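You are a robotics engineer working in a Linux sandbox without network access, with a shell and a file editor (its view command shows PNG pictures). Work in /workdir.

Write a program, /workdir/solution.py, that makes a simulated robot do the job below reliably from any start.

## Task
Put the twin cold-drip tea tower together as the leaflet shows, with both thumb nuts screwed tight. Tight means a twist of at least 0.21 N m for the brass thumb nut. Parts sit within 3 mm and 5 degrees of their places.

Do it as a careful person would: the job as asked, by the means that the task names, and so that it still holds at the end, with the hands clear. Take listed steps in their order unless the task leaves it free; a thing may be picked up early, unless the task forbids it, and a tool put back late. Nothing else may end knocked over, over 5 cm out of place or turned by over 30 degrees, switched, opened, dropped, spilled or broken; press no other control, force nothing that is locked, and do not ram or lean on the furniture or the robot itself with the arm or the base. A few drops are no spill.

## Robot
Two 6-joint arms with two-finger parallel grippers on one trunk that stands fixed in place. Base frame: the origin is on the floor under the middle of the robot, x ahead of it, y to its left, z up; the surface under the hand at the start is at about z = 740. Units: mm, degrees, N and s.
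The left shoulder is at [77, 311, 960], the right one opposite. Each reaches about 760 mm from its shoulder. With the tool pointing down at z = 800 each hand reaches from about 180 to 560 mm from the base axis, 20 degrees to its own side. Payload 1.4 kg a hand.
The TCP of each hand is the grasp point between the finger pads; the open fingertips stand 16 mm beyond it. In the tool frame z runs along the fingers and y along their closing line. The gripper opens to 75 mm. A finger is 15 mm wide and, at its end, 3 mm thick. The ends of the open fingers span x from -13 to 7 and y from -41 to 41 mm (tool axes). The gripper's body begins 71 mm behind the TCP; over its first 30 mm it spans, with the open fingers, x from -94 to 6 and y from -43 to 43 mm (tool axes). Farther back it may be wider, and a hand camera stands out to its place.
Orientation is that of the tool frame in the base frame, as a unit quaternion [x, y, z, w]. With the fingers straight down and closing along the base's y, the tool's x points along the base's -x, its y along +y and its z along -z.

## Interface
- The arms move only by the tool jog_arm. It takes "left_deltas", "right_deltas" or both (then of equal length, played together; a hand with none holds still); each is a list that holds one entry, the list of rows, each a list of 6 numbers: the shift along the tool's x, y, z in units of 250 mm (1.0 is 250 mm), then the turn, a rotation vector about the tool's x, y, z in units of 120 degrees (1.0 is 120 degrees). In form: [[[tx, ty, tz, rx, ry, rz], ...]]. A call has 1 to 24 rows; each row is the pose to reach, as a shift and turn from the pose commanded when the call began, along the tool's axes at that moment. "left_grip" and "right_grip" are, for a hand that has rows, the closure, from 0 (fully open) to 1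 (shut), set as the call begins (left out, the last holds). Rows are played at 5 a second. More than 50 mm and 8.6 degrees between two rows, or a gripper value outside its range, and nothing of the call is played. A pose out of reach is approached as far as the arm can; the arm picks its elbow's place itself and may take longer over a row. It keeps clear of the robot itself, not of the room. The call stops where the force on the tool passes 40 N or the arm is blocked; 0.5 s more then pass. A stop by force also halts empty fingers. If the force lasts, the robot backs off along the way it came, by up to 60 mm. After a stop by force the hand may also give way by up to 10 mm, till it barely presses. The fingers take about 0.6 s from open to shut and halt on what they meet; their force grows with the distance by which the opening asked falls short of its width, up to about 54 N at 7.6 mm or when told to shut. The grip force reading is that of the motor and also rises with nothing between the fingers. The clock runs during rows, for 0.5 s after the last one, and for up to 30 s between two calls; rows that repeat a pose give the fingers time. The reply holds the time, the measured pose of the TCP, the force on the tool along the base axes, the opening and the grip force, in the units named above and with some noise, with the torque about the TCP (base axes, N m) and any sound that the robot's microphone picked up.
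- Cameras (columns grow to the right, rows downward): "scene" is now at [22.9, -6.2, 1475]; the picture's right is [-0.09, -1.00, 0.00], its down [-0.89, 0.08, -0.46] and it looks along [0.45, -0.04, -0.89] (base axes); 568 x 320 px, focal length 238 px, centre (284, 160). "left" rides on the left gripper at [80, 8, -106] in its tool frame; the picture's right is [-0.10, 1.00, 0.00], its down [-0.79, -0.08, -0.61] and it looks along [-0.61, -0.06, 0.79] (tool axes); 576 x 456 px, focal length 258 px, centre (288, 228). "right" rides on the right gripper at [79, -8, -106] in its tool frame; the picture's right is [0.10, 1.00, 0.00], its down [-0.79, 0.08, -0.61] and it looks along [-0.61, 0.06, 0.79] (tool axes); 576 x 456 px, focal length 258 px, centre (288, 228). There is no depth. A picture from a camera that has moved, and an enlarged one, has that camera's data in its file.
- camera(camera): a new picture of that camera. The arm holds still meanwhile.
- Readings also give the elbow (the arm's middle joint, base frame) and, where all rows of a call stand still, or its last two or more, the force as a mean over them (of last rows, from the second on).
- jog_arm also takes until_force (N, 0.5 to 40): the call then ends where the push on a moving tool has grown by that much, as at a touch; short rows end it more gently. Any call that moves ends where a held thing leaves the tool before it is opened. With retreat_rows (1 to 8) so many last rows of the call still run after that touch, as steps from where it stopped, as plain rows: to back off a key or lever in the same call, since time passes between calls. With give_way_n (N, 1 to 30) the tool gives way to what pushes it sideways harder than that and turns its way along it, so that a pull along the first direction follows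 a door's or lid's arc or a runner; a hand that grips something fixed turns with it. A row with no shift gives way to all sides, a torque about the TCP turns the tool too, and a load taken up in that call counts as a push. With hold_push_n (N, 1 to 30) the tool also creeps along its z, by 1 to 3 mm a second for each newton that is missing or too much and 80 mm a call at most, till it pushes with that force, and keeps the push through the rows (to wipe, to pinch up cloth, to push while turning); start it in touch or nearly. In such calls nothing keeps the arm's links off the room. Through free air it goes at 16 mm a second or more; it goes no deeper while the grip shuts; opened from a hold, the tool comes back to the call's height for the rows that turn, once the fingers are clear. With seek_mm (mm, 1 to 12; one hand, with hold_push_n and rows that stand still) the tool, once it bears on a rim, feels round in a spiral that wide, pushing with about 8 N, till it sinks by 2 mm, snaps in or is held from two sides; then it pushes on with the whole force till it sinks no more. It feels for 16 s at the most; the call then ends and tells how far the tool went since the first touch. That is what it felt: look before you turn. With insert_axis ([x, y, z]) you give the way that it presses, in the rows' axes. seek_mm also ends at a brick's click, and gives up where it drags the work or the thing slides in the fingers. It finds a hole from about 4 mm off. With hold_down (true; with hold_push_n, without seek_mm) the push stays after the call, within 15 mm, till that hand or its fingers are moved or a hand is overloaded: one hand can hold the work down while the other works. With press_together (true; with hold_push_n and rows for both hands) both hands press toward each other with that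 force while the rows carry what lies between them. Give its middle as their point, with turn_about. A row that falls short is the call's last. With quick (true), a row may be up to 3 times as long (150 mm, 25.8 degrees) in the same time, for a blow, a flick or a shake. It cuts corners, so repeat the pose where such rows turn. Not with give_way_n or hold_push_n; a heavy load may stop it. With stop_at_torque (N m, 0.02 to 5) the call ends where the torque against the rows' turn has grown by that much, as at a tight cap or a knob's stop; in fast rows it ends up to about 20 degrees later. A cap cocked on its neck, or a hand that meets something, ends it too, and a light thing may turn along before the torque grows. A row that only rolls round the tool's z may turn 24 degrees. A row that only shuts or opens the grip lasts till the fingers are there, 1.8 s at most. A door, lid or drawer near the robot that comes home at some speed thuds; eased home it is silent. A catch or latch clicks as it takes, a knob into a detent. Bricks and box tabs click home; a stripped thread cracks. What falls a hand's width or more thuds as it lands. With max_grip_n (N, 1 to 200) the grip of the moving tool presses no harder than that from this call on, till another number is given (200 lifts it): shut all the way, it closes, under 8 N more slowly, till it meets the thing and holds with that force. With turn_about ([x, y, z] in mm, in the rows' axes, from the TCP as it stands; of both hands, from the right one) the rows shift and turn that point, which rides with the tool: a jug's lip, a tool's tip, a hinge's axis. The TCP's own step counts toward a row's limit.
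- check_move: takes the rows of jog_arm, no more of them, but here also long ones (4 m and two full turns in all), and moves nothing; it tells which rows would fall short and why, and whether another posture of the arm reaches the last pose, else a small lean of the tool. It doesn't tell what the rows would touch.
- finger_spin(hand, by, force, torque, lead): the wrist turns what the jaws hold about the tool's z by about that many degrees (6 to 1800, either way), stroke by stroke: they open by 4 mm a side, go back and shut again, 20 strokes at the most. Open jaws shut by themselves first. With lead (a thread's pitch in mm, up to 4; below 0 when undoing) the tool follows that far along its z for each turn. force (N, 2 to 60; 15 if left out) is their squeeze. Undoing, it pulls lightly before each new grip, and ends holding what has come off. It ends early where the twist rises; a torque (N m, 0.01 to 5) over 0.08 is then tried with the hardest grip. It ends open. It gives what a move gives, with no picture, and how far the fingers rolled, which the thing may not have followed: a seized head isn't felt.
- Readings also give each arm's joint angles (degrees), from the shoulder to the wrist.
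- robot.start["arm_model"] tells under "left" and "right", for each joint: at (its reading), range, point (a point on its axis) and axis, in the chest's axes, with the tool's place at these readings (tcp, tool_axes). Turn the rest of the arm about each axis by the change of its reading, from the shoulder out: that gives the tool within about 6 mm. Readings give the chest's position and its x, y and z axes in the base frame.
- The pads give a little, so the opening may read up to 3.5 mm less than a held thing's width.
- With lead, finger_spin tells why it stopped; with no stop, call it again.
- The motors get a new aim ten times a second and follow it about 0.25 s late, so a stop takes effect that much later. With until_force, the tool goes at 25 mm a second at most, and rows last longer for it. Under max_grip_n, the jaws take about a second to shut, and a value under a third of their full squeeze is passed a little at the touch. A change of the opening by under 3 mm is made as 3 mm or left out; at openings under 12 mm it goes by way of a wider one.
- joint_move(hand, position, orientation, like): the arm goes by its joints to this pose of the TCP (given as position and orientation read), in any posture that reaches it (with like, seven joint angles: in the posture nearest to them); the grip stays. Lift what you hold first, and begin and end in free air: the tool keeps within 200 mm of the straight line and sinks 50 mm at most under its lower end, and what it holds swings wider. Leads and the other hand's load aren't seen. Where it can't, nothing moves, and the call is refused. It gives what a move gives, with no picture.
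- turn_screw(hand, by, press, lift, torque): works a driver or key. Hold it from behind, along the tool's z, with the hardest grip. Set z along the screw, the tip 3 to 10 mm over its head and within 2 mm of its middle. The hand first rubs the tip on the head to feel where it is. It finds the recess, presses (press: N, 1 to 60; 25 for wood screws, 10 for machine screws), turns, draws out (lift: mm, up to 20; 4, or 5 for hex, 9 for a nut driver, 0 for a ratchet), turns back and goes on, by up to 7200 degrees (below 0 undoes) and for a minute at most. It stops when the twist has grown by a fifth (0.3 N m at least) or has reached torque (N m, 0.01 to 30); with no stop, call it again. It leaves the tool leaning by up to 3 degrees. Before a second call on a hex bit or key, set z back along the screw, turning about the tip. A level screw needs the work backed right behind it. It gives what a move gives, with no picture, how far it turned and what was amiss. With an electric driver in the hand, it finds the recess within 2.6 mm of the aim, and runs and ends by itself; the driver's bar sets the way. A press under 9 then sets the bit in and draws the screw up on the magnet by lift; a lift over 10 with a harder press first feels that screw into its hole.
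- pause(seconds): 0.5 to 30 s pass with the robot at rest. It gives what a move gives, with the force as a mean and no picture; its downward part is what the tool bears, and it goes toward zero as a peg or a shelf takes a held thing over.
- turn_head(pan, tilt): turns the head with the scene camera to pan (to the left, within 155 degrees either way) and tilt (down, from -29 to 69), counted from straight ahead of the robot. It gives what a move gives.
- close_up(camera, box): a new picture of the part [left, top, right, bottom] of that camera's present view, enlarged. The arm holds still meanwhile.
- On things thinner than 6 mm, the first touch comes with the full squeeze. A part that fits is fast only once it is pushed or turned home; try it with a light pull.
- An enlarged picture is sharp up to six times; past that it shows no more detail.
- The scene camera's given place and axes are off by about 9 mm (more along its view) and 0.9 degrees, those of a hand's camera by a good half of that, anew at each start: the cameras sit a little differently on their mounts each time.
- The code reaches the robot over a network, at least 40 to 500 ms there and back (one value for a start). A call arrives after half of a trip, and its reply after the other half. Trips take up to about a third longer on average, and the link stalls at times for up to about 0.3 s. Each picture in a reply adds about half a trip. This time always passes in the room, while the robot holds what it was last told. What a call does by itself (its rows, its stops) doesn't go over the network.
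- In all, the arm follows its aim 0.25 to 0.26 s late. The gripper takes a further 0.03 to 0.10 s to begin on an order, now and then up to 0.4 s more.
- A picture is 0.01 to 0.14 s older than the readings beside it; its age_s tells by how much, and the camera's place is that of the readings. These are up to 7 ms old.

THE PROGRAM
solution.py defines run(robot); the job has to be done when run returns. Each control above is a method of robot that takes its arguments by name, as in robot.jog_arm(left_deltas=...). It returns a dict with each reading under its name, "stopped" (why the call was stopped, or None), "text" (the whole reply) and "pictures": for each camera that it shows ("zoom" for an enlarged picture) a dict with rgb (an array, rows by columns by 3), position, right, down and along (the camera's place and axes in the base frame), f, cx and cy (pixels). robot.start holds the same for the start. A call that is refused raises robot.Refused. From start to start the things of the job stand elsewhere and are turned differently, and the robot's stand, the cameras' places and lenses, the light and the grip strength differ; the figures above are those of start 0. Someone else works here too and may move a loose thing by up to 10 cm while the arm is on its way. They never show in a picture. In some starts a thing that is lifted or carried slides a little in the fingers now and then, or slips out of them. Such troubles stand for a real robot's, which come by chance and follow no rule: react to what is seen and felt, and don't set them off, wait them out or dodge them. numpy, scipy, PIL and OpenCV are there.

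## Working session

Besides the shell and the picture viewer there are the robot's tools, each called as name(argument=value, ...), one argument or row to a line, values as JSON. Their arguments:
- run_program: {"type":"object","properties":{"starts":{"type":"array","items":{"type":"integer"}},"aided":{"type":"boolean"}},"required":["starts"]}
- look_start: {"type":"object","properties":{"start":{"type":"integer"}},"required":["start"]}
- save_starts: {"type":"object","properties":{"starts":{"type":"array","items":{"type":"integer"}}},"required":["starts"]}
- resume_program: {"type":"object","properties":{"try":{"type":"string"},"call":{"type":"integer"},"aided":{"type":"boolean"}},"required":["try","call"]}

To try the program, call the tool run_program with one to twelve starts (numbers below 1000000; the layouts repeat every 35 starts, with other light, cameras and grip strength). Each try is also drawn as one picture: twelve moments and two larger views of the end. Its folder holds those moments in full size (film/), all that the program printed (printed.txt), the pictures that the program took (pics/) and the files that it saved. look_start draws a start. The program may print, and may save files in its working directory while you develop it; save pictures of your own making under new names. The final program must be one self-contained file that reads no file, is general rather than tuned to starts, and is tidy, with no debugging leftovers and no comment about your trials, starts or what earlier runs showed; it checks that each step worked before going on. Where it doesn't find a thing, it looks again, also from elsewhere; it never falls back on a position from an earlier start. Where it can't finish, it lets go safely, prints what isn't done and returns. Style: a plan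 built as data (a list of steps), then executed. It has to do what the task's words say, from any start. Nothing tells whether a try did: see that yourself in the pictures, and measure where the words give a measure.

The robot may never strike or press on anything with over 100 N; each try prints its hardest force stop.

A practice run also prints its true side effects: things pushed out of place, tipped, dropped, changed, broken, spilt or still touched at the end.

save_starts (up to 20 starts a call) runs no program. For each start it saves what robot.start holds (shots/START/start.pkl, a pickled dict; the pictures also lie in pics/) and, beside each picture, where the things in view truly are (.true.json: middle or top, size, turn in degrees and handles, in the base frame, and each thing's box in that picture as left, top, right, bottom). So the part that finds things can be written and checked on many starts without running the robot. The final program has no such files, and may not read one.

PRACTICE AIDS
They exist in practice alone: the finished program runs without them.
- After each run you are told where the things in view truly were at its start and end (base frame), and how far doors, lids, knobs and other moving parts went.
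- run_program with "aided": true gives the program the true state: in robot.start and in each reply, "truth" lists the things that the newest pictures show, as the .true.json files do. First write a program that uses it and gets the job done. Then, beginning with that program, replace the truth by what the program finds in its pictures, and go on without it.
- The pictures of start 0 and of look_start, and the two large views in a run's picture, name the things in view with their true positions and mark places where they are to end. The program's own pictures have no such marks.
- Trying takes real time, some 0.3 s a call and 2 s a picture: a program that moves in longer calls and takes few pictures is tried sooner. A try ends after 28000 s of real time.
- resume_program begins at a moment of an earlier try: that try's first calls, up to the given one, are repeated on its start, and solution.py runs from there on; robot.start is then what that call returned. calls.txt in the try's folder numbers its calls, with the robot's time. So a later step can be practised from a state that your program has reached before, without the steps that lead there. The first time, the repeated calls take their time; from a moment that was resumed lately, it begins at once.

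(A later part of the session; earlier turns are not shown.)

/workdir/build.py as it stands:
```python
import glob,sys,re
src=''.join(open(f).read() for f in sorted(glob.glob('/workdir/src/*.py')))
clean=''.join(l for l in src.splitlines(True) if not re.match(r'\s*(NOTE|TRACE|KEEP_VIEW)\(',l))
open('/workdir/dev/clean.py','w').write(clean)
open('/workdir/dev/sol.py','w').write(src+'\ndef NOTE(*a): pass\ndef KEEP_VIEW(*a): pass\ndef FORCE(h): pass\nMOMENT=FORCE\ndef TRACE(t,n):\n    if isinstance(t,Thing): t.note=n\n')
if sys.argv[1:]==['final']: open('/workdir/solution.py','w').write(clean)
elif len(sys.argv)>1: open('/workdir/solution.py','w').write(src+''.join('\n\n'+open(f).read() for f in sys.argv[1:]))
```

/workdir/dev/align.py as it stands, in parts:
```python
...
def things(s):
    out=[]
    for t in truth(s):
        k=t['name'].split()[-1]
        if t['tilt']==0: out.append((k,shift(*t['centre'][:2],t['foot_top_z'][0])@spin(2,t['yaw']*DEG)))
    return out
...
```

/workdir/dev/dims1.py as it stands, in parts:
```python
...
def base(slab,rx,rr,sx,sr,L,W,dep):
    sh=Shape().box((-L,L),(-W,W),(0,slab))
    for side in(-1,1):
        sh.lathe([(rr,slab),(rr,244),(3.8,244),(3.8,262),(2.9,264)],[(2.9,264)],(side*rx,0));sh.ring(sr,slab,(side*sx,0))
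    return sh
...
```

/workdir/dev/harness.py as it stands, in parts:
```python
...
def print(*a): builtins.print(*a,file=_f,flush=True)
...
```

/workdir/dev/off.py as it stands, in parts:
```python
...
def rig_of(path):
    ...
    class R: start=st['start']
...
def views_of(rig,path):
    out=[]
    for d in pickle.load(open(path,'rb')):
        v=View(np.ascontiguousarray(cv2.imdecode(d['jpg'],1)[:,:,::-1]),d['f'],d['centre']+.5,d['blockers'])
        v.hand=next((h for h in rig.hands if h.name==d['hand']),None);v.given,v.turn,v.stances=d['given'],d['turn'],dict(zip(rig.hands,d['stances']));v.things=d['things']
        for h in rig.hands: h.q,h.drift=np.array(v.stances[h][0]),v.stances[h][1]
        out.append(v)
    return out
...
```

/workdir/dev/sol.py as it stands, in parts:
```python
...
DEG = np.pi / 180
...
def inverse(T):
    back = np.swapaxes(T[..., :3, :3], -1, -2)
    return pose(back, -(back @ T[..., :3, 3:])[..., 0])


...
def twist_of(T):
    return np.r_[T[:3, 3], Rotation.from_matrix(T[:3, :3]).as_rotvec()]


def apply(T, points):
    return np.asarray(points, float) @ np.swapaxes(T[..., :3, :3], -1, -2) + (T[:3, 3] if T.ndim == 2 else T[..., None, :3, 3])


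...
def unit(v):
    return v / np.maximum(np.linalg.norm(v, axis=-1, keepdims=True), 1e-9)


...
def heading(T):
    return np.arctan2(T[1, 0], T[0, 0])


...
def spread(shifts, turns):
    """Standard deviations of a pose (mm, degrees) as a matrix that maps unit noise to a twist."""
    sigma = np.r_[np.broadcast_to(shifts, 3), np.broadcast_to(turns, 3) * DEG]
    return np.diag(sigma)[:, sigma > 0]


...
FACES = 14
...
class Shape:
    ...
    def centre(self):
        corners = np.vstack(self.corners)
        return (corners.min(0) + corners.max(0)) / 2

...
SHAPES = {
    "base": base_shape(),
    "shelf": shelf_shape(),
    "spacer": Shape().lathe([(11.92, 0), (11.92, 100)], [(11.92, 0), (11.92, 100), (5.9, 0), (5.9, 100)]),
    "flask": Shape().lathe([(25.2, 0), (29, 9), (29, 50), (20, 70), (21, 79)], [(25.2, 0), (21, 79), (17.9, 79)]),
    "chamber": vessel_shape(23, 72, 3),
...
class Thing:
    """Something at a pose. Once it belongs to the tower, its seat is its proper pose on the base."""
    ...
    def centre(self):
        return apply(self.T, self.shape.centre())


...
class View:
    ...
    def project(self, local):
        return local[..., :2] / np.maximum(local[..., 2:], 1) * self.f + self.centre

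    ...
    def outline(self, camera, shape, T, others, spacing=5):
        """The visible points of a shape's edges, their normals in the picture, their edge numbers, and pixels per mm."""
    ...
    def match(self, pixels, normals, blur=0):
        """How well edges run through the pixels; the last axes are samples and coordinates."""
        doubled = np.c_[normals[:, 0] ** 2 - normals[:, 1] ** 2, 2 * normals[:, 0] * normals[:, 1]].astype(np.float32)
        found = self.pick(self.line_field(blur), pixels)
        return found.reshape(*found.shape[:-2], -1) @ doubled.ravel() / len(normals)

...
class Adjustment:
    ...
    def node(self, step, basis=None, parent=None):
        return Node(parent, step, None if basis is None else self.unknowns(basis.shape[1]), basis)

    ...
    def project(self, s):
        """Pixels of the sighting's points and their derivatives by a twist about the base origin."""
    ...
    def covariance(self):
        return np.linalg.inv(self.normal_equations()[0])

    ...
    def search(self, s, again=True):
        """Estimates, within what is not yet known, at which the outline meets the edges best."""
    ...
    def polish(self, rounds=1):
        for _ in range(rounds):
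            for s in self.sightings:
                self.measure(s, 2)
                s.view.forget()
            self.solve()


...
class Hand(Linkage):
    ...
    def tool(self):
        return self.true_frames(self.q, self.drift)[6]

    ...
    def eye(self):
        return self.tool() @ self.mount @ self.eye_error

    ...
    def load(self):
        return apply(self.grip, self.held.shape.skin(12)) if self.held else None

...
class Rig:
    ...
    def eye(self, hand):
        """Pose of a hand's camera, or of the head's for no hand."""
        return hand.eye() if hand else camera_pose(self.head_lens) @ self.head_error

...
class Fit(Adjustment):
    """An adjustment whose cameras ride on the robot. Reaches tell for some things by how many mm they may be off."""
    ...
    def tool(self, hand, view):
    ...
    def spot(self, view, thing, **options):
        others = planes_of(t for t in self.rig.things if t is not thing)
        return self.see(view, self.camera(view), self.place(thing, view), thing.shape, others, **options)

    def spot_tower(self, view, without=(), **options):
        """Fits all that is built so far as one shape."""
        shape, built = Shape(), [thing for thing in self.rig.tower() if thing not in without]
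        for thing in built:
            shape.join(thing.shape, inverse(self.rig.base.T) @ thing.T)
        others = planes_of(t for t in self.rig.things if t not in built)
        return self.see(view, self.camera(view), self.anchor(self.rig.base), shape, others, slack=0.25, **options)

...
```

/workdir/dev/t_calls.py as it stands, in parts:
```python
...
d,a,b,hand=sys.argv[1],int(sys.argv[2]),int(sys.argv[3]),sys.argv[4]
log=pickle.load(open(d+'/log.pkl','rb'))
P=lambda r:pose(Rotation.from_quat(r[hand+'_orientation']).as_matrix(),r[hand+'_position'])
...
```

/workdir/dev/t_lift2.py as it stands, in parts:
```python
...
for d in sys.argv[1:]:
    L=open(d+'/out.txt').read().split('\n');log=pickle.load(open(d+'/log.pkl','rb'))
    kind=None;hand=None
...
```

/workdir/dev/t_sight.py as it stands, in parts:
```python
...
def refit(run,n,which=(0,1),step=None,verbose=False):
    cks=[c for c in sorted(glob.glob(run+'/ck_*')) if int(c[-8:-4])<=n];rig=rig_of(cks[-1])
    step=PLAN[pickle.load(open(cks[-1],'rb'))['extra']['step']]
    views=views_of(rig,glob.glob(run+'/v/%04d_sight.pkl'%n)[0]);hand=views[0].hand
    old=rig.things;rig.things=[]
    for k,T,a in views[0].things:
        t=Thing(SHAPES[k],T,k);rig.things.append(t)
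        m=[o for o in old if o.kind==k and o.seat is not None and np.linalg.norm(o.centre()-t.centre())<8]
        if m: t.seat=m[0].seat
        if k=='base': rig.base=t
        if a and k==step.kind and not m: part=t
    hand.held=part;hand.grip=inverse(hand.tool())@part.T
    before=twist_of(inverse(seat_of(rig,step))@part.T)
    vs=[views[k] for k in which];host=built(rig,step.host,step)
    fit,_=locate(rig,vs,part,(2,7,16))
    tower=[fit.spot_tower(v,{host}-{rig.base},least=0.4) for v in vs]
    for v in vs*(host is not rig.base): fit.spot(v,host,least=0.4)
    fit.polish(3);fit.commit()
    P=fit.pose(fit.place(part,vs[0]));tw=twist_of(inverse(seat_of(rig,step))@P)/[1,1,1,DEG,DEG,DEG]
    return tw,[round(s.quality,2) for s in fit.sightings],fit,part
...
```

```bash
cd /workdir; cat > dev/t_sh.py <<'E'
import sys;sys.path[:0]=['dev']
from off import *
import pickle,re,glob,collections
KIND=sys.argv[1];NAME={'shelf':'shelf','flask':'flask','spacer':'spacer','nut':'nut','needle':'needle','lid':'lid','filter':'filter','tank':'tank','chamber':'chamber'}[KIND]
for d in sys.argv[2:]:
    L=open(d+'/out.txt').read().split('\n');log=pickle.load(open(d+'/log.pkl','rb'))
    step=0;kind=None;R=collections.defaultdict(list);base=None;g=None
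    bases={}
    for n,e in enumerate(log):
        for t in e[2].get('truth') or []:
            if 'base' in t['name']: base=t
        bases[n]=base
    for i,l in enumerate(L):
        if l.startswith('STEP'): step=int(l.split()[1]);kind=l.split(': ')[1].split()[0]
        m=re.match(r'  #(\d+) grasp (\w+) .*\] (-?[\d.]+) \[(-?[\d.]+)',l)
        if m: g=(step,m.group(2),m.group(3),m.group(4),m.group(1))
        m=re.match(r'  #(\d+) sight (.*)',l)
        if m and kind==KIND and 'hover' in L[i+2]:
            n=int(m.group(1));D=pickle.load(open(d+'/v/%04d_sight.pkl'%n,'rb'))[0]
            B=[T for k,T,_ in D['things'] if k=='base'][0];S=max([T for k,T,a in D['things'] if k==KIND and a],key=lambda T:T[2,3])
            est=apply(S,SHAPES[KIND].centre())-B[:3,3]*(1,1,0)
            tr=[t for k in (n,n-1) for t in log[k][2].get('truth') or [] if NAME in t['name'] and np.linalg.norm(np.array(t['centre'])-est-B[:3,3]*(1,1,0))<25]
            if tr: R[g].append((est-(np.array(tr[0]['centre'])-np.array(bases[n]['centre'])*(1,1,0)),m.group(2)))
    for g,v in R.items():
        e=np.array([a[0] for a in v]);print(d[-3:],*g[:4],len(v),e.mean(0).round(1),e.std(0).round(1),re.sub(r':[\d.]+/','',v[-1][1]))
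E
OPENBLAS_NUM_THREADS=1 python3 dev/t_sh.py shelf runs/030_* runs/033_*
```

```text
143 6 left 44.00 -75.83 3 [ 0.2  0.1 -0.3] [0.3 0.2 0.2] sh166 TW0 | sh100 TW491
143 13 left 36.00 -76.47 3 [-0.3  0.9 -0.6] [0.4 0.2 0.3] sh145 TW0 | sh118 TW534
145 6 left 36.00 -61.47 1 [ 0.5 -0.2 -0.1] [0. 0. 0.] sh154 TW0 | sh169 TW368
153 6 left 36.00 -61.47 3 [ 0.7 -0.6 -0.6] [0.2 0.2 0.2] sh121 TW0 | sh134 TW334
161 6 left 36.00 -61.47 1 [-0.2 -0.1  0.3] [0. 0. 0.] sh159 TW0 | sh148 TW449
161 13 left 52.00 -4.73 3 [-0.2  0.3 -0.1] [0.2 0.2 0.1] sh126 TW6 | sh170 TW704
163 6 left 36.00 61.47 3 [ 0.2 -0.3  1.6] [0.3 0.3 0.2] sh152 TW0 | sh122 TW135
163 13 left 40.00 3.86 2 [-0.4 -0.3  0.8] [0.5 0.4 0.3] sh148 TW0 | sh59 TW203
164 6 left 48.00 -75.54 2 [ 0.1 -0.1 -0.1] [0.2 0.1 0.2] sh173 TW0 | sh122 TW233
164 13 left 52.00 4.73 2 [ 0.3 -0.1  0. ] [0.2 0.2 0.2] sh129 TW0 | sh177 TW608
166 6 left 48.00 -75.54 2 [ 0.6 -0.   0.3] [0.2 0.3 0.2] sh148 TW0 | sh138 TW205
166 13 left 52.00 -4.73 2 [1.2 0.  0.3] [0.  0.3 0.2] sh135 TW0 | sh180 TW570
167 6 left 36.00 61.47 2 [-0.9  0.1  1.2] [0.4 0.2 0.3] sh161 TW0 | sh117 TW223
167 13 left 52.00 -4.73 1 [-0.7  0.6  1.4] [0. 0. 0.] sh132 TW0 | sh33 TW208
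168 6 right 56.00 -125.97 13 [-0.9 -1.4  1.8] [0.5 0.4 0.7] sh273 TW116 | sh193 TW178
168 6 right 56.00 125.97 3 [-2.5 -2.1  3.4] [1.  0.4 1.6] sh268 TW166 | sh192 TW181
169 6 right 36.00 61.47 3 [ 0.5 -0.1  1.3] [0.3 0.2 0.2] sh148 TW0 | sh113 TW163
169 13 right 40.00 -3.86 2 [0.1 0.1 0.9] [0.4 0.1 0.2] sh151 TW0 | sh47 TW182
175 6 left 48.00 -75.54 8 [3.  0.5 2.4] [0.9 0.2 1. ] sh122 TW333 | sh0 TW0
175 13 left 36.00 3.53 16 [3.  0.9 1.4] [0.4 0.3 0.5] sh116 TW479 | sh149 TW0
175 13 left 32.00 3.18 16 [3.6 0.9 1. ] [0.4 0.3 0.4] sh127 TW478 | sh150 TW0
175 13 left 44.00 4.17 12 [4.  0.7 0.3] [0.4 0.3 0.4] sh104 TW477 | sh143 TW0
175 13 left 24.00 32.44 15 [3.1 1.  1.6] [0.3 0.3 0.4] sh128 TW486 | sh202 TW0
176 6 right 56.00 -125.97 3 [-0.2 -0.5  0.2] [0.3 0.3 0.2] sh197 TW202 | sh93 TW166
176 13 right 52.00 -4.73 2 [ 0.4 -0.7 -0.2] [0.  0.4 0.1] sh172 TW579 | sh135 TW0
177 6 right 56.00 -125.97 3 [0.9 0.5 3.7] [0.2 0.4 0.3] sh193 TW349 | sh96 TW110
179 6 right 56.00 -125.97 3 [0.7 0.1 2.9] [0.  0.3 0.1] sh201 TW240 | sh98 TW157
180 6 left 36.00 -61.47 1 [ 0.   0.4 -0. ] [0. 0. 0.] sh169 TW363 | sh152 TW0
180 13 left 40.00 3.86 2 [ 0.1  0.4 -0.1] [0.1 0.  0.1] sh180 TW654 | sh151 TW0
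181 6 right 64.00 -126.39 3 [ 0.4  0.2 -0.3] [0.1 0.1 0.1] sh178 TW305 | sh254 TW116
181 13 right 48.00 60.54 2 [ 0.3 -0.2  0.4] [0.2 0.4 0.2] sh153 TW566 | sh184 TW0
188 6 left 36.00 -61.47 1 [ 0.8 -0.1  0.6] [0. 0. 0.] sh124 TW328 | sh164 TW0
188 13 left 36.00 -76.47 3 [ 0.5 -0.8 -0.1] [0.3 0.2 0.4] sh144 TW336 | sh144 TW0
190 6 right 48.00 75.54 2 [ 0.3 -0.   0.2] [0.5 0.2 0. ] sh159 TW285 | sh160 TW0
190 13 left 52.00 4.73 3 [0.9 0.1 0.3] [0.2 0.4 0.4] sh176 TW624 | sh135 TW0
191 6 right 36.00 61.47 1 [-0.9 -0.6  1.3] [0. 0. 0.] sh166 TW336 | sh151 TW0
191 13 left 52.00 4.73 3 [-0.  -0.7 -0.1] [0.3 0.1 0.5] sh166 TW642 | sh138 TW0
203 6 right 60.00 -126.2 2 [ 1.9 -0.1  2.9] [0.2 0.5 0.2] sh200 TW213 | sh94 TW73
203 6 left 40.00 83.86 3 [1.6 0.3 4.3] [0.3 0.4 0.2] sh180 TW197 | sh111 TW0
207 6 right 48.00 75.54 2 [0.6 0.1 0.4] [0.3 0.1 0. ] sh140 TW248 | sh163 TW0
207 13 left 52.00 -4.73 1 [ 1.3 -0.3  0.4] [0. 0. 0.] sh190 TW613 | sh139 TW0
208 6 left 36.00 61.47 3 [ 0.6 -0.7  1.1] [0.2 0.2 0.3] sh118 TW148 | sh142 TW0
208 13 right 44.00 -4.17 3 [-0.2 -0.5  0.6] [0.5 1.  0.5] sh40 TW159 | sh152 TW0
```

```bash
cd /workdir; cat > dev/t_gauge.py <<'E'
import sys;sys.path[:0]=['dev']
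from off import *
import pickle,re,glob,collections
d=sys.argv[1];log=pickle.load(open(d+'/log.pkl','rb'));base=None;bases={}
for n,e in enumerate(log):
    for t in e[2].get('truth') or []:
        if 'base' in t['name']: base=t
    bases[n]=base
last=None
for f in sorted(glob.glob(d+'/v/*_sight.pkl')+glob.glob(d+'/v/*_confirm.pkl')+glob.glob(d+'/v/*_seated.pkl')):
    n=int(f.split('/')[-1][:4])
    if n>int(sys.argv[2]): break
    DD=pickle.load(open(f,'rb'));D=DD[0]
    B=[T for k,T,_ in D['things'] if k=='base'][0]
    k,S=max([(k,T) for k,T,a in D['things'] if a and k!='base'],key=lambda e:e[1][2,3])
    est=apply(S,SHAPES[k].centre());g=B[:3,3]-np.array(bases[n]['centre'])*(1,1,0)-(0,0,740)
    tr=[t for j in (n,n-1) for t in log[j][2].get('truth') or [] if k in t['name'] and np.linalg.norm(np.array(t['centre'])-est)<25]
    key=(f[-10:],k)
    if tr and key!=last: print(n,f.split('_')[-1][:-4],k,[x['hand'] for x in DD if x['hand']],'base err',g[:2].round(1),'at',est.round(0),'err',(est-tr[0]['centre']).round(1))
    last=key
E
OPENBLAS_NUM_THREADS=1 python3 dev/t_gauge.py runs/033_start175 800
```

```text
64 confirm spacer ['right'] base err [-6.2  5.2] at [466. 186. 798.] err [-7.7  6.3  0.1]
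76 sight spacer ['right'] base err [-6.2  5.2] at [ 521.  -63. 1069.] err [-5.1  6.2  3.3]
114 seated spacer ['right'] base err [-6.1  5.1] at [522. -68. 813.] err [-4.4  6.3  0.6]
119 confirm spacer ['left'] base err [-6.1  5.1] at [456. 244. 798.] err [-11.    5.1   0.2]
129 sight spacer ['left'] base err [-6.1  5.1] at [ 346.   76. 1075.] err [-6.6  4.7  0.9]
150 seated spacer ['left'] base err [-6.2  5.1] at [346.  74. 813.] err [-6.8  3.7  0.6]
155 confirm flask ['right'] base err [-6.2  5.1] at [ 371. -522.  781.] err [-1.5  0.   1.5]
165 sight flask ['right'] base err [-6.1  5.1] at [463. -25. 819.] err [-4.9  5.1  1.8]
178 seated flask ['right'] base err [-5.8  5.2] at [470. -26. 797.] err [-4.9  5.4  1.1]
181 confirm flask ['right'] base err [-5.8  5.2] at [243. -67. 780.] err [-6.5  3.5  1.1]
191 sight flask ['right'] base err [-6.   5.1] at [396.  28. 817.] err [-5.8  5.   1.5]
214 seated flask ['right'] base err [-6.6  4.9] at [399.  30. 797.] err [-6.2  4.1  1.2]
220 confirm shelf ['left'] base err [-6.6  4.9] at [314. 278. 760.] err [-10.    4.8   2.2]
230 sight shelf ['left'] base err [-6.7  4.9] at [ 438.   10. 1024.] err [-3.6  5.5  2.1]
342 seated shelf ['left'] base err [-6.4  5.2] at [434.   3. 869.] err [-5.1  5.5  1. ]
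347 confirm chamber ['right'] base err [-6.4  5.2] at [ 488. -506.  778.] err [-1.3  4.1  2.4]
357 sight chamber ['right'] base err [-6.5  5.2] at [467. -25. 923.] err [-4.8  5.2  1.1]
367 sight shelf ['right'] base err [-6.7  5.1] at [434.   3. 868.] err [-5.   5.4  0.5]
372 seated chamber ['right'] base err [-6.7  5.1] at [468. -24. 891.] err [-5.7  5.9  0.8]
376 confirm chamber ['right'] base err [-6.7  5.1] at [ 659. -452.  778.] err [-2.8  6.5  2. ]
398 confirm tank ['right'] base err [-6.7  5.1] at [ 643. -360.  788.] err [-3.7  7.4  2.2]
421 confirm chamber ['right'] base err [-6.7  5.1] at [ 719. -438.  768.] err [-2.7  5.2  0.7]
455 sight chamber ['left'] base err [-6.8  5.1] at [397.  34. 927.] err [-6.5  4.9  3.6]
471 sight shelf ['left'] base err [-6.6  4.8] at [434.   3. 869.] err [-6.2  5.1  1.4]
485 seated chamber ['left'] base err [-6.5  4.5] at [398.  31. 891.] err [-6.2  4.7  0.7]
491 confirm filter ['right'] base err [-6.5  4.5] at [ 355. -229.  774.] err [-4.7  3.3  0. ]
502 sight filter ['right'] base err [-6.5  4.6] at [468. -25. 979.] err [-5.5  5.6  2.4]
524 seated filter ['right'] base err [-6.5  4.6] at [469. -24. 915.] err [-5.4  5.5  1.9]
529 confirm filter ['left'] base err [-6.5  4.6] at [ 259. -203.  774.] err [-4.9  1.2 -0.5]
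541 sight filter ['left'] base err [-6.5  4.7] at [393.  32. 977.] err [-6.5  5.   1.9]
558 sight chamber ['left'] base err [-6.6  4.7] at [397.  30. 890.] err [-6.6  4.3  0.3]
572 seated filter ['left'] base err [-6.5  4.5] at [396.  31. 914.] err [-6.5  4.8  1. ]
575 confirm spacer ['left'] base err [-6.5  4.5] at [440. 364. 798.] err [-11.1   6.5   0.3]
585 sight spacer ['left'] base err [-6.5  4.6] at [ 519.  -67. 1075.] err [-5.5  5.6  2.9]
622 seated spacer ['left'] base err [-6.6  4.8] at [521. -67. 925.] err [-4.9  5.7  1.4]
625 confirm spacer ['left'] base err [-6.6  4.8] at [449. 305. 798.] err [-9.7  6.2  0. ]
635 sight spacer ['left'] base err [-6.6  4.8] at [ 341.   74. 1070.] err [-7.1  4.3  0.9]
655 seated spacer ['left'] base err [-6.7  4.7] at [347.  73. 925.] err [-6.8  4.3  0.7]
658 confirm shelf ['left'] base err [-6.7  4.7] at [225. 270. 760.] err [-9.5  4.8  1.6]
694 confirm shelf ['right'] base err [-6.7  4.7] at [222. 270. 761.] err [-11.1   5.2   3. ]
732 sight shelf ['left'] base err [-4.8  4.6] at [ 437.    5. 1021.] err [-3.1  5.8  2.1]
```

```bash
cd /workdir; cat src/30_fitting.py; cat dev/off.py; grep -n "def spread" -A8 src/*.py
```

```text
# ---------------------------------------------------------------------------- fitting outlines to pictures

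GRAZING = 6.0         # mm; an edge that this much shift of the eye would hide cannot be told from the one before it


class View:
    """A picture with its lens, and the solids of the robot that hide things in it."""

    def __init__(self, rgb, f, centre, blockers=np.zeros((0, FACES, 4))):
        self.rgb, self.f, self.centre, self.blockers = rgb, f, np.array(centre) - 0.5, blockers
        self.size = np.array(rgb.shape[1::-1])
        self.forget()
        self.grain = max(0.35, np.median(np.linalg.norm(np.diff(self.smooth()[::3], axis=1), axis=2)))

    def forget(self):
        self._smooth, self._lines = None, {}

    def smooth(self):
        if self._smooth is None:
            self._smooth = cv2.GaussianBlur(self.rgb.astype(np.float32), (0, 0), 0.6)
        return self._smooth

    def line_field(self, blur):
        """Direction of the edge at each pixel as a doubled angle, with a length that tends to 1 on clear edges."""
        if 0 not in self._lines:
            image = cv2.GaussianBlur(self.smooth(), (0, 0), 0.6)
            gx, gy = (cv2.Sobel(image, -1, *d, scale=1 / 8) for d in ((1, 0), (0, 1)))
            xx, yy, xy = (np.einsum("ijk,ijk->ij", a, b) for a, b in ((gx, gx), (gy, gy), (gx, gy)))
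            self._lines[0] = np.dstack([xx - yy, 2 * xy]) / (xx + yy + np.float32(1.2 * self.grain) ** 2)[..., None]
        if blur not in self._lines:
            self._lines[blur] = cv2.GaussianBlur(self._lines[0], (0, 0), blur) * np.float32(np.hypot(1, blur / 1.5))
        return self._lines[blur]

    def project(self, local):
        return local[..., :2] / np.maximum(local[..., 2:], 1) * self.f + self.centre

    def inside(self, pixels, border=3):
        return ((pixels >= border) & (pixels <= self.size - 1 - border)).all(-1)

    def visible(self, camera, local, solids):
        """Which points, given in the camera's frame, are in the picture with nothing before them."""
        keep = self.inside(self.project(local)) & (local[:, 2] > 18)
        keep[keep] = ~hidden(local[keep], np.zeros(3), np.vstack([solids @ camera, self.blockers]))
        return keep

    def outline(self, camera, shape, T, others, spacing=5):
        """The visible points of a shape's edges, their normals in the picture, their edge numbers, and pixels per mm."""
        relative = inverse(camera) @ T
        scale = self.f / np.linalg.norm(apply(relative, shape.centre()))
        eye = inverse(relative)[:3, 3]
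        points, tangents, edges = shape.contour(eye, spacing / scale)
        local = apply(relative, points)
        along = self.project(apply(relative, points + 0.1 * tangents)) - self.project(local)
        keep = np.linalg.norm(along, axis=1) * np.abs(local[:, 2]) > 0.015 * self.f
        for side in SIDES:
            keep[keep] = ~hidden(points[keep], eye + side * GRAZING * UP, grown(shape.planes, -shape.see_through))
        keep[keep] = self.visible(camera, local[keep], grown(others, -0.6))
        return points[keep], unit(along[keep])[:, ::-1] * (1, -1), edges[keep], scale

    def covered(self):
        """Which pixels show the robot."""
        grid = np.stack(np.meshgrid(*(np.arange(3, n, 6) for n in self.size)), -1)
        rays = np.dstack([(grid - self.centre) / self.f, np.ones(grid.shape[:2])])
        coarse = hidden(2000 * rays.reshape(-1, 3), np.zeros(3), self.blockers).reshape(grid.shape[:2])
        return cv2.resize(coarse.astype(np.uint8), tuple(self.size), interpolation=cv2.INTER_NEAREST) > 0

    def tints(self):
        """Logarithms of red and of blue over green at each pixel."""
        logs = np.log(self.smooth() + 4)
        return logs[..., ::2] - logs[..., 1:2]

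    def pick(self, image, pixels):
        """Values of an image of the picture's size at the pixels."""
        x = np.clip(pixels[..., 0] + 0.5, 0, self.size[0] - 1).astype(np.int32)
        y = np.clip(pixels[..., 1] + 0.5, 0, self.size[1] - 1).astype(np.int32)
        return np.take(image.reshape(-1, *image.shape[2:]), y * self.size[0] + x, axis=0)

    def match(self, pixels, normals, blur=0):
        """How well edges run through the pixels; the last axes are samples and coordinates."""
        doubled = np.c_[normals[:, 0] ** 2 - normals[:, 1] ** 2, 2 * normals[:, 0] * normals[:, 1]].astype(np.float32)
        found = self.pick(self.line_field(blur), pixels)
        return found.reshape(*found.shape[:-2], -1) @ doubled.ravel() / len(normals)

    def edge_offsets(self, pixels, normals, reach):
        """Distance along each normal to the nearest clear edge, and how clear that edge is (0 to 1)."""
        steps = np.arange(-np.ceil(reach) - 1.5, np.ceil(reach) + 1.6, 0.5)
        along = np.c_[-normals[:, 1], normals[:, 0]]
        grid = pixels[:, None] + steps[:, None] * normals[:, None]
        colours = sum(cv2.remap(self.smooth(), (grid + k * along[:, None]).astype(np.float32), None,
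                                cv2.INTER_LINEAR, borderMode=cv2.BORDER_REPLICATE) for k in (-2, -1, 0, 1, 2)) / 5
        slope = np.linalg.norm(colours[:, 3:] - colours[:, :-3], axis=2) / 1.5
        slope = (slope[:, 1:] + slope[:, :-1]) / 2
        steps = steps[2:-2]
        left, middle, right = slope[:, :-2], slope[:, 1:-1], slope[:, 2:]
        clear = middle ** 2 / (middle ** 2 + (2 * self.grain) ** 2)
        merit = np.where((middle >= left) & (middle > right),
                         clear * middle ** 0.3 * np.exp(-0.5 * (steps[1:-1] / (0.6 * reach)) ** 2), 0)
        best = np.arange(len(pixels)), merit.argmax(1)
        bend = np.minimum(left[best] - 2 * middle[best] + right[best], -1e-6)
        offsets = steps[1:-1][best[1]] + np.clip(0.25 * (left[best] - right[best]) / bend, -0.25, 0.25)
        return offsets, np.where(merit[best] > 0, clear[best], 0)


class Node:
    """A pose: its parent's, then a fixed step, then a twist made of the unknowns in columns."""

    def __init__(self, parent, step, columns=None, basis=None):
        self.parent, self.step, self.columns, self.basis = parent, step, columns, basis


def under(parent, node):
    """The same chain of steps and unknowns, hung from another node."""
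    return parent if node is None else Node(under(parent, node.parent), node.step, node.columns, node.basis)


class Sighting:
    """One shape in one picture, and what its edges say about the pose between them."""

    def __init__(self, view, camera, node, shape, others, slack):
        self.view, self.camera, self.node, self.shape, self.others, self.slack = view, camera, node, shape, others, slack
        self.points, self.quality, self.count, self.used = None, 0.0, 0, False


class Adjustment:
    """Least-squares estimate of linked poses from outlines in pictures. All unknowns have unit priors."""

    def __init__(self):
        self.x, self.sightings, self.cache = np.zeros(0), [], {}
        self.random = np.random.default_rng(0)

    def unknowns(self, count):
        self.x, self.cache = np.r_[self.x, np.zeros(count)], {}
        return np.arange(len(self.x) - count, len(self.x))

    def node(self, step, basis=None, parent=None):
        return Node(parent, step, None if basis is None else self.unknowns(basis.shape[1]), basis)

    def evaluate(self, node):
        """The node's pose, and the derivative of its twist about the base origin by the unknowns."""
        if node is None:
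            return np.eye(4), np.zeros((6, len(self.x)))
        if node not in self.cache:
            T, slope = self.evaluate(node.parent)
            T = T @ node.step
            if node.basis is not None:
                before, T, slope = T[:3, :3], T @ nudge(node.basis @ self.x[node.columns]), slope.copy()
                turns = (before + T[:3, :3]) / 2 @ node.basis[3:]
                slope[:, node.columns] += np.vstack([before @ node.basis[:3] + skew(T[:3, 3]) @ turns, turns])
            self.cache[node] = T, slope
        return self.cache[node]

    def pose(self, node):
        return self.evaluate(node)[0]

    def relative_slope(self, s):
        return self.evaluate(s.node)[1] - self.evaluate(s.camera)[1]

    def project(self, s):
        """Pixels of the sighting's points and their derivatives by a twist about the base origin."""
        camera, world = self.pose(s.camera), apply(self.pose(s.node), s.points)
        local = apply(inverse(camera), world)
        depth = np.maximum(local[:, 2:], 1)
        by_point = np.stack([camera[:3, k] - camera[:3, 2] * local[:, k:k + 1] / depth for k in (0, 1)], 1)
        by_point *= (s.view.f / depth)[..., None]
        return s.view.project(local), np.concatenate([by_point, np.cross(world[:, None], by_point)], 2)

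    def sample(self, s):
        camera, T = self.pose(s.camera), self.pose(s.node)
        s.points, s.normals, s.edges, _ = s.view.outline(camera, s.shape, T, s.others)
        s.count, s.scale = len(s.points), s.view.f / apply(inverse(camera) @ T, s.points)[:, 2]
        return s.count >= 12

    def measure(self, s, reach):
        s.used = self.sample(s)
        s.quality = 0.0
        if s.used:
            pixels = self.project(s)[0]
            offsets, s.clear = s.view.edge_offsets(pixels, s.normals, reach)
            s.targets = pixels + offsets[:, None] * s.normals
            s.tolerance = np.hypot(0.35 * reach, s.slack * s.scale)
            s.quality = np.mean(s.clear * np.exp(-0.5 * offsets ** 2 / (0.8 ** 2 + (2 * s.slack * s.scale) ** 2)))

    def normal_equations(self):
        matrix, vector = np.eye(len(self.x)), -self.x
        for s in self.sightings:
            if s.used:
                pixels, slopes = self.project(s)
                misses, rows = ((s.targets - pixels) * s.normals).sum(1), np.einsum("ij,ijk->ik", s.normals, slopes)
                trust = s.clear ** 2 / (1 + (misses / s.tolerance) ** 2) ** 2
                shared = (0.2 ** 2 + (s.slack * s.scale) ** 2) * np.bincount(s.edges, trust)[s.edges]
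                weighted = rows.T * (trust / (0.4 ** 2 + shared))
                relative = self.relative_slope(s)
                matrix += relative.T @ (weighted @ rows) @ relative
                vector = vector + relative.T @ (weighted @ misses)
        return matrix, vector

    def solve(self, rounds=2):
        for _ in range(rounds):
            self.x, self.cache = self.x + np.linalg.solve(*self.normal_equations()), {}

    def covariance(self):
        return np.linalg.inv(self.normal_equations()[0])

    def doubt(self, node, point=(0, 0, 0), against=None):
        """Standard deviation in mm of a point on the node along its worst direction."""
        T, slope = self.evaluate(node)
        slope = slope - self.evaluate(against)[1]
        rows = slope[:3] - skew(apply(T, point)) @ slope[3:]
        return np.sqrt(np.linalg.eigvalsh(rows @ self.covariance() @ rows.T)[-1])

    def search(self, s, again=True):
        """Estimates, within what is not yet known, at which the outline meets the edges best."""
        before = self.x
        if not self.sample(s):
            return [before]
        covariance, relative = self.covariance(), self.relative_slope(s)
        pick = slice(None, None, max(1, s.count // 120))
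        pixels, slopes = (a[pick] for a in self.project(s))
        flat = slopes.reshape(-1, 6)
        metric = np.linalg.cholesky(flat.T @ flat / len(pixels) + 1e-9 * np.eye(6)).T @ relative
        variances, axes = np.linalg.eigh(metric @ covariance @ metric.T)
        sigmas = np.sqrt(np.maximum(variances, 1e-9))
        if sigmas[-1] < 0.6:
            return [before]
        modes = covariance @ metric.T @ axes / sigmas
        shifts = (flat @ relative @ modes).astype(np.float32)
        trials = self.random.normal(size=(int(np.clip(40 * sigmas[-1] * sigmas[-2], 150, 2500)), 6)) * 1.3
        trials[0] = 0
        for blur in [b for b in (5, 2.5, 1.2) if b < 0.5 * sigmas[-1]] + [0, 0, 0]:
            places = pixels.astype(np.float32) + (trials.astype(np.float32) @ shifts.T).reshape(len(trials), -1, 2)
            trials = trials[np.argsort(0.004 * (trials ** 2).sum(1) - s.view.match(places, s.normals[pick], blur))]
            peaks = trials[distinct(trials * sigmas, 2 + blur, 6)]
            best, scatter = np.vstack([trials[:6], peaks]), np.minimum(0.7, max(0.5, 0.6 * blur) / sigmas)
            trials = np.vstack([best, np.repeat(best, 25, 0) + self.random.normal(size=(25 * len(best), 6)) * scatter])
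        if again and np.linalg.norm(peaks[0] * sigmas) > 12:
            self.x, self.cache = before + modes @ peaks[0], {}
            return self.search(s, False)[:2] + [before]
        peaks = np.vstack([peaks[:2], np.zeros(6)])
        return [before + modes @ peak for peak in peaks[distinct(peaks * sigmas, 1.5, 3)]]

    def see(self, view, camera, node, shape, others, slack=0.15, least=0.3):
        """Adds a sighting and updates the estimate; takes it back if the outline is not in the picture."""
        s = Sighting(view, camera, node, shape, others, slack)
        before, known, outcomes = self.x, self.normal_equations()[0], []
        starts = self.search(s)
        self.sightings.append(s)
        for start in starts:
            self.x, self.cache = start, {}
            for reach in (3, 2):
                self.measure(s, reach)
                self.solve()
            self.measure(s, 2)
            outcomes.append((s.quality - 0.003 * (self.x - before) @ known @ (self.x - before), self.x))
        self.x, self.cache = max(outcomes, key=lambda outcome: outcome[0])[1], {}
        self.measure(s, 2)
        if s.quality < least:
            self.sightings.pop()
            s.used, self.x, self.cache = False, before, {}
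        return s

    def polish(self, rounds=1):
        for _ in range(rounds):
            for s in self.sightings:
                self.measure(s, 2)
                s.view.forget()
            self.solve()
# offline rig from a checkpoint, and views from stored pickles
import os,sys,pickle,time,glob;sys.path[:0]=['/workdir/dev','/workdir']
import sol
from sol import *
np.set_printoptions(precision=1,suppress=True,linewidth=170)
def rig_of(path):
    st=pickle.load(open(path,'rb'))
    class R: start=st['start']
    rig=Rig(R)
    for k in 'head_lens head_error lost refuted leads caddy_load'.split():
        if k in st: setattr(rig,k,st[k])
    maps=sorted(glob.glob(os.path.dirname(path)+'/v/*_map.pkl'));maps=[m for m in maps if int(os.path.basename(m)[:4])<=st['n']]
    for m in maps[:1]+maps[1:][-1:]: rig.map=TableMap(rig,views_of(rig,m)[0])
    for d in st['things']:
        t=Thing(SHAPES[d['kind']],d['T'],d['kind']);t.__dict__.update(d);rig.things.append(t)
    rig.base=rig.things[st['base']]
    if rig.map: rig.map.look_past(t for t in movable(rig) if t.kind!='shelf')
    for h,d in zip(rig.hands,st['hands']): h.__dict__.update(d);h.held=None if d['held'] is None else rig.things[d['held']]
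    return rig
def views_of(rig,path):
    out=[]
    for d in pickle.load(open(path,'rb')):
        v=View(np.ascontiguousarray(cv2.imdecode(d['jpg'],1)[:,:,::-1]),d['f'],d['centre']+.5,d['blockers'])
        v.hand=next((h for h in rig.hands if h.name==d['hand']),None);v.given,v.turn,v.stances=d['given'],d['turn'],dict(zip(rig.hands,d['stances']));v.things=d['things']
        for h in rig.hands: h.q,h.drift=np.array(v.stances[h][0]),v.stances[h][1]
        out.append(v)
    return out
def fmt(a):
    if isinstance(a,(list,tuple,np.ndarray)) and len(a) and not isinstance(a[0],str): return str(np.round(np.array(a,float),2).tolist()).replace(', ',' ').replace('.0 ',' ').replace('.0]',']')
    return '%.2f'%a if isinstance(a,float) else str(a)
def talk(): sol.NOTE=lambda *a:print('  ',*map(fmt,a))
src/10_geometry.py:105:def spread(shifts, turns):
src/10_geometry.py-106-    """Standard deviations of a pose (mm, degrees) as a matrix that maps unit noise to a twist."""
src/10_geometry.py-107-    sigma = np.r_[np.broadcast_to(shifts, 3), np.broadcast_to(turns, 3) * DEG]
src/10_geometry.py-108-    return np.diag(sigma)[:, sigma > 0]
```

```bash
cd /workdir; cat > dev/t_head.py <<'E'
import sys;sys.path[:0]=['dev']
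from off import *
import re
def setup(rig,f):
    views=views_of(rig,f);views.sort(key=lambda v:v.hand is None);hand=views[0].hand
    rig.things=[Thing(SHAPES[k],T,k) for k,T,a in views[0].things];rig.base=[t for t in rig.things if t.kind=='base'][0]
    held=min([t for t,(k,T,a) in zip(rig.things,views[0].things) if a and k!='base'],key=lambda t:np.linalg.norm(t.centre()-hand.tool()[:3,3]))
    for t in rig.things:
        p=apply(inverse(rig.base.T),t.T[:3,3])
        if t is not held and abs(p[0])<130 and abs(p[1])<20: t.seat=inverse(rig.base.T)@t.T
    for h in rig.hands: h.held=None
    hand.held,hand.grip=held,inverse(hand.tool())@held.T
    return views,hand,held
if __name__=='__main__':
  for d in sys.argv[1:]:
    cks=sorted(glob.glob(d+'/ck_*.pkl'));rig=rig_of(cks[0]);L=open(d+'/out.txt').read()
    lo=int(re.search(r'CK done 1 \[#(\d+)',L).group(1));hi=int(re.search(r'CK done 3 \[#(\d+)',L).group(1));out=[]
    for f in sorted(glob.glob(d+'/v/*_sight.pkl')):
        n=int(f.split('/')[-1][:4])
        if not lo<n<hi: continue
        views,hand,held=setup(rig,f)
        if len(views)<2 or held.T[2,3]<950: continue
        fit=Fit(rig);eye=rig.eye(None);c=apply(inverse(eye),apply(rig.base.T,(0,0,15)))
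        modes=[np.r_[np.cross(c,a),a]*0.6*DEG for a in np.eye(3)[:2]]+[np.r_[3*unit(c),0,0,0]]
        fit.head=fit.node(np.eye(4),np.c_[spread(0.6,0.05),np.transpose(modes)])
        S=[fit.spot(v,held,least=.42) for v in views]+[fit.spot_tower(v,least=.4) for v in views];fit.polish()
        cov=fit.covariance();k=fit.head.columns[-3:]
        out.append('%s/%s'%((fit.x[k]*(.6,.6,3)).round(2),(np.sqrt(np.diag(cov)[k])*(.6,.6,3)).round(2)))
    np.set_printoptions(precision=2);print(d[-3:],*out[::max(1,len(out)//4)])
E
sed -i 's/precision=1/precision=2/' dev/off.py; python3 build.py; OPENBLAS_NUM_THREADS=1 python3 dev/t_head.py runs/033_*
```

```text
175 [ 0.71 -0.22  2.77]/[0.42 0.21 2.25] [ 0.17 -0.16 -0.  ]/[0.39 0.21 2.35] [ 0.45 -0.18  1.19]/[0.45 0.22 2.51] [ 0.62 -0.2   1.17]/[0.07 0.08 1.32] [ 0.59 -0.17  0.67]/[0.09 0.08 1.31] [ 0.57 -0.18  0.31]/[0.09 0.08 1.32]
176 [ 0.33 -0.08 -0.16]/[0.3  0.22 2.32] [-0.16  0.09 -2.06]/[0.3  0.24 2.36] [ 0.18 -0.03 -0.69]/[0.38 0.27 2.51] [ 0.17 -0.03 -0.7 ]/[0.38 0.28 2.51] [-0.1  -0.04  1.03]/[0.13 0.14 1.49] [ 0.02 -0.04 -0.54]/[0.3  0.15 2.55] [-0.01  0.05 -0.79]/[0.31 0.18 2.58]
177 [ 0.74 -0.08  2.41]/[0.31 0.17 2.31] [ 0.58 -0.05  1.61]/[0.37 0.19 2.47] [0.25 0.02 0.47]/[0.31 0.18 2.38] [ 0.57 -0.03  1.58]/[0.37 0.19 2.49] [ 0.16 -0.09  3.06]/[0.1  0.13 2.29]
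179 [ 0.74 -0.24  2.35]/[0.29 0.2  2.32] [ 0.49 -0.12  1.21]/[0.35 0.22 2.49] [ 0.46 -0.1   1.08]/[0.38 0.25 2.51] [ 0.4  -0.06  0.77]/[0.16 0.15 2.54] [ 0.19 -0.15  1.65]/[0.27 0.16 2.63] [ 0.09 -0.2  -0.03]/[0.15 0.15 2.59] [ 0.23 -0.02 -0.19]/[0.27 0.18 2.59]
180 [ 0.05 -0.01 -0.27]/[0.27 0.15 2.48] [ 0.18  0.01 -0.38]/[0.37 0.16 2.55] [ 0.11  0.04 -0.8 ]/[0.38 0.21 2.59] [ 0.17 -0.03 -0.79]/[0.13 0.17 2.32] [ 0.17 -0.   -0.17]/[0.25 0.22 2.4 ] [ 0.15  0.07 -0.03]/[0.25 0.23 2.43]
181 [0.06 0.21 0.49]/[0.37 0.22 2.35] [-0.05  0.11 -0.54]/[0.44 0.23 2.56] [-0.02  0.09 -0.87]/[0.45 0.24 2.58] [0.08 0.2  0.77]/[0.12 0.11 2.09] [-0.38  0.09  0.76]/[0.27 0.12 2.23] [-0.41 -0.    1.87]/[0.29 0.14 2.51]
188 [ 0.24 -0.05 -0.7 ]/[0.36 0.17 2.3 ] [ 0.18 -0.13 -1.43]/[0.35 0.17 2.34] [-0.16  0.   -1.18]/[0.18 0.1  1.54] [-0.17 -0.13 -0.95]/[0.21 0.1  1.87]
190 [ 0.01 -0.09 -0.54]/[0.27 0.16 2.45] [ 0.03 -0.05 -0.7 ]/[0.36 0.17 2.56] [-0.03 -0.04 -0.54]/[0.36 0.17 2.54] [ 0.04 -0.01 -0.88]/[0.38 0.18 2.56] [-0.03 -0.14 -0.24]/[0.29 0.2  2.38] [-0.09 -0.18 -0.07]/[0.36 0.22 2.5 ] [-0.05 -0.23 -0.77]/[0.37 0.23 2.52]
191 [-0.03 -0.1   0.63]/[0.27 0.2  2.35] [-0.01 -0.02 -0.4 ]/[0.25 0.2  2.36] [-0.21 -0.16 -1.11]/[0.26 0.2  2.36] [ 0.15  0.09 -0.85]/[0.32 0.27 2.47] [ 0.21 -0.   -1.25]/[0.1  0.12 2.2 ] [-0.02  0.04 -2.06]/[0.11 0.13 2.21] [-0.07 -0.02  1.02]/[0.13 0.15 2.26]
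203 [ 1.11 -0.28  3.37]/[0.33 0.22 2.28] [ 0.85 -0.16  1.86]/[0.39 0.24 2.5 ] [ 0.88 -0.18  1.51]/[0.4  0.25 2.52] [ 0.56 -0.21  0.8 ]/[0.3  0.16 2.6 ] [ 0.55 -0.21  1.  ]/[0.3  0.16 2.6 ]
207 [-0.64 -0.33  0.45]/[0.28 0.19 2.45] [-0.32 -0.22  1.08]/[0.37 0.21 2.54] [ 0.03  0.03 -0.66]/[0.25 0.15 2.55] [-0.2   0.11 -0.59]/[0.25 0.16 2.55]
208 [0.27 0.07 0.39]/[0.41 0.18 2.28] [0.39 0.09 0.19]/[0.46 0.18 2.52] [0.34 0.12 0.24]/[0.47 0.19 2.54] [-0.02  0.07  0.6 ]/[0.18 0.07 1.72] [0.07 0.07 0.63]/[0.22 0.07 1.72] [ 0.32 -0.02  0.12]/[0.26 0.08 1.83]
```

```bash
cd /workdir; cat > dev/t_head2.py <<'E'
import sys;sys.path[:0]=['dev']
from off import *
import viz
out=[]
for d in sys.argv[1:]:
    rig=rig_of(sorted(glob.glob(d+'/ck_*.pkl'))[0]);f=glob.glob(d+'/v/*_calibration.pkl')[-1];v=views_of(rig,f)[-1]
    rig.things=[rig.base];base=rig.base;base.T=v.things[0][1] if v.things[0][0]=='base' else [T for k,T,a in v.things if k=='base'][0]
    res=[]
    for reach in (0,1):
        fit=Fit(rig);eye=rig.eye(None);c=apply(inverse(eye),apply(rig.base.T,(0,0,15)))
        modes=[np.r_[np.cross(c,a),a]*0.6*DEG for a in np.eye(3)[:2]]+[np.r_[3*unit(c),0,0,0]]
        fit.head=fit.node(np.eye(4),np.c_[spread(0.6,0.05),np.transpose(modes)])
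        k=fit.head.columns[-3:];fit.x[k[0]]=reach
        s=fit.spot(v,base);fit.polish(2);cov=fit.covariance()
        res.append('%s/%s q%.2f'%((fit.x[k]*(.6,.6,3)).round(2),(np.sqrt(np.diag(cov)[k])*(.6,.6,3)).round(2),s.quality))
    print(d[-3:],np.degrees(heading(base.T)).round(),twist_of(rig.head_error)/[1,1,1,DEG,DEG,DEG],*res)
    I=cv2.resize(v.rgb[:,:,::-1],None,fx=2,fy=2,interpolation=cv2.INTER_CUBIC);P=v.outline(eye,base.shape,base.T,np.zeros((0,FACES,4)),4)[0]
    for p in v.project(apply(inverse(eye)@base.T,P)): cv2.circle(I,(int(32*p[0]+8),int(32*p[1]+8)),14,(255,0,255),-1,cv2.LINE_AA,4)
    out.append(I[:,280:-200])
cv2.imwrite('/tmp/a.png',np.hstack(out[:2]))
E
OPENBLAS_NUM_THREADS=1 python3 dev/t_head2.py runs/033_start175 runs/033_start203 runs/033_start177 runs/033_start179 runs/033_start18* runs/033_start19*
```

```text
175 141.0 [-1.19 -6.35 -1.09 -0.69  0.02 -0.25] [ 0.41 -0.09  1.72]/[0.09 0.07 0.94] q0.88 [ 0.41 -0.09  1.73]/[0.09 0.07 0.94] q0.88
203 -109.0 [-12.05  -6.54   3.78  -0.7   -0.76   0.16] [ 0.04 -0.    0.47]/[0.08 0.06 0.79] q0.77 [ 0.83 -0.18  4.58]/[0.08 0.06 0.77] q0.78
177 -125.0 [-6.68  3.87  0.87 -0.53 -0.12 -0.41] [ 0.42 -0.14  3.72]/[0.07 0.06 0.81] q0.83 [ 0.42 -0.14  3.74]/[0.07 0.06 0.81] q0.83
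179 -105.0 [-2.67 -4.56 -2.41 -0.91  0.08  0.74] [ 0.32 -0.05  1.81]/[0.07 0.06 0.74] q0.77 [ 0.32 -0.05  1.81]/[0.07 0.06 0.74] q0.77
180 93.0 [ 7.16 -3.88  6.49  0.21 -0.24  0.46] [-0.02 -0.01  0.04]/[0.06 0.06 0.7 ] q0.82 [-0.02 -0.01  0.05]/[0.06 0.06 0.7 ] q0.82
181 -132.0 [ -1.4   -5.99 -14.75   0.27   0.74  -0.18] [-0.02  0.   -0.44]/[0.08 0.07 0.88] q0.88 [-0.02  0.   -0.44]/[0.08 0.07 0.88] q0.88
188 141.0 [14.34  0.24 -8.58  0.43  0.27  0.35] [ 0.02 -0.01 -0.12]/[0.08 0.06 0.91] q0.90 [ 0.02 -0.01 -0.12]/[0.08 0.06 0.91] q0.90
190 -90.0 [ 2.35 -0.77  9.73 -0.2  -0.43  0.05] [-0.02  0.01 -0.05]/[0.07 0.06 0.72] q0.79 [-0.02  0.   -0.08]/[0.07 0.06 0.72] q0.79
191 96.0 [ 3.22  2.19 14.5  -0.22  0.17  0.19] [-0.02 -0.01 -0.1 ]/[0.06 0.06 0.71] q0.81 [-0.02  0.   -0.05]/[0.06 0.06 0.71] q0.82
```

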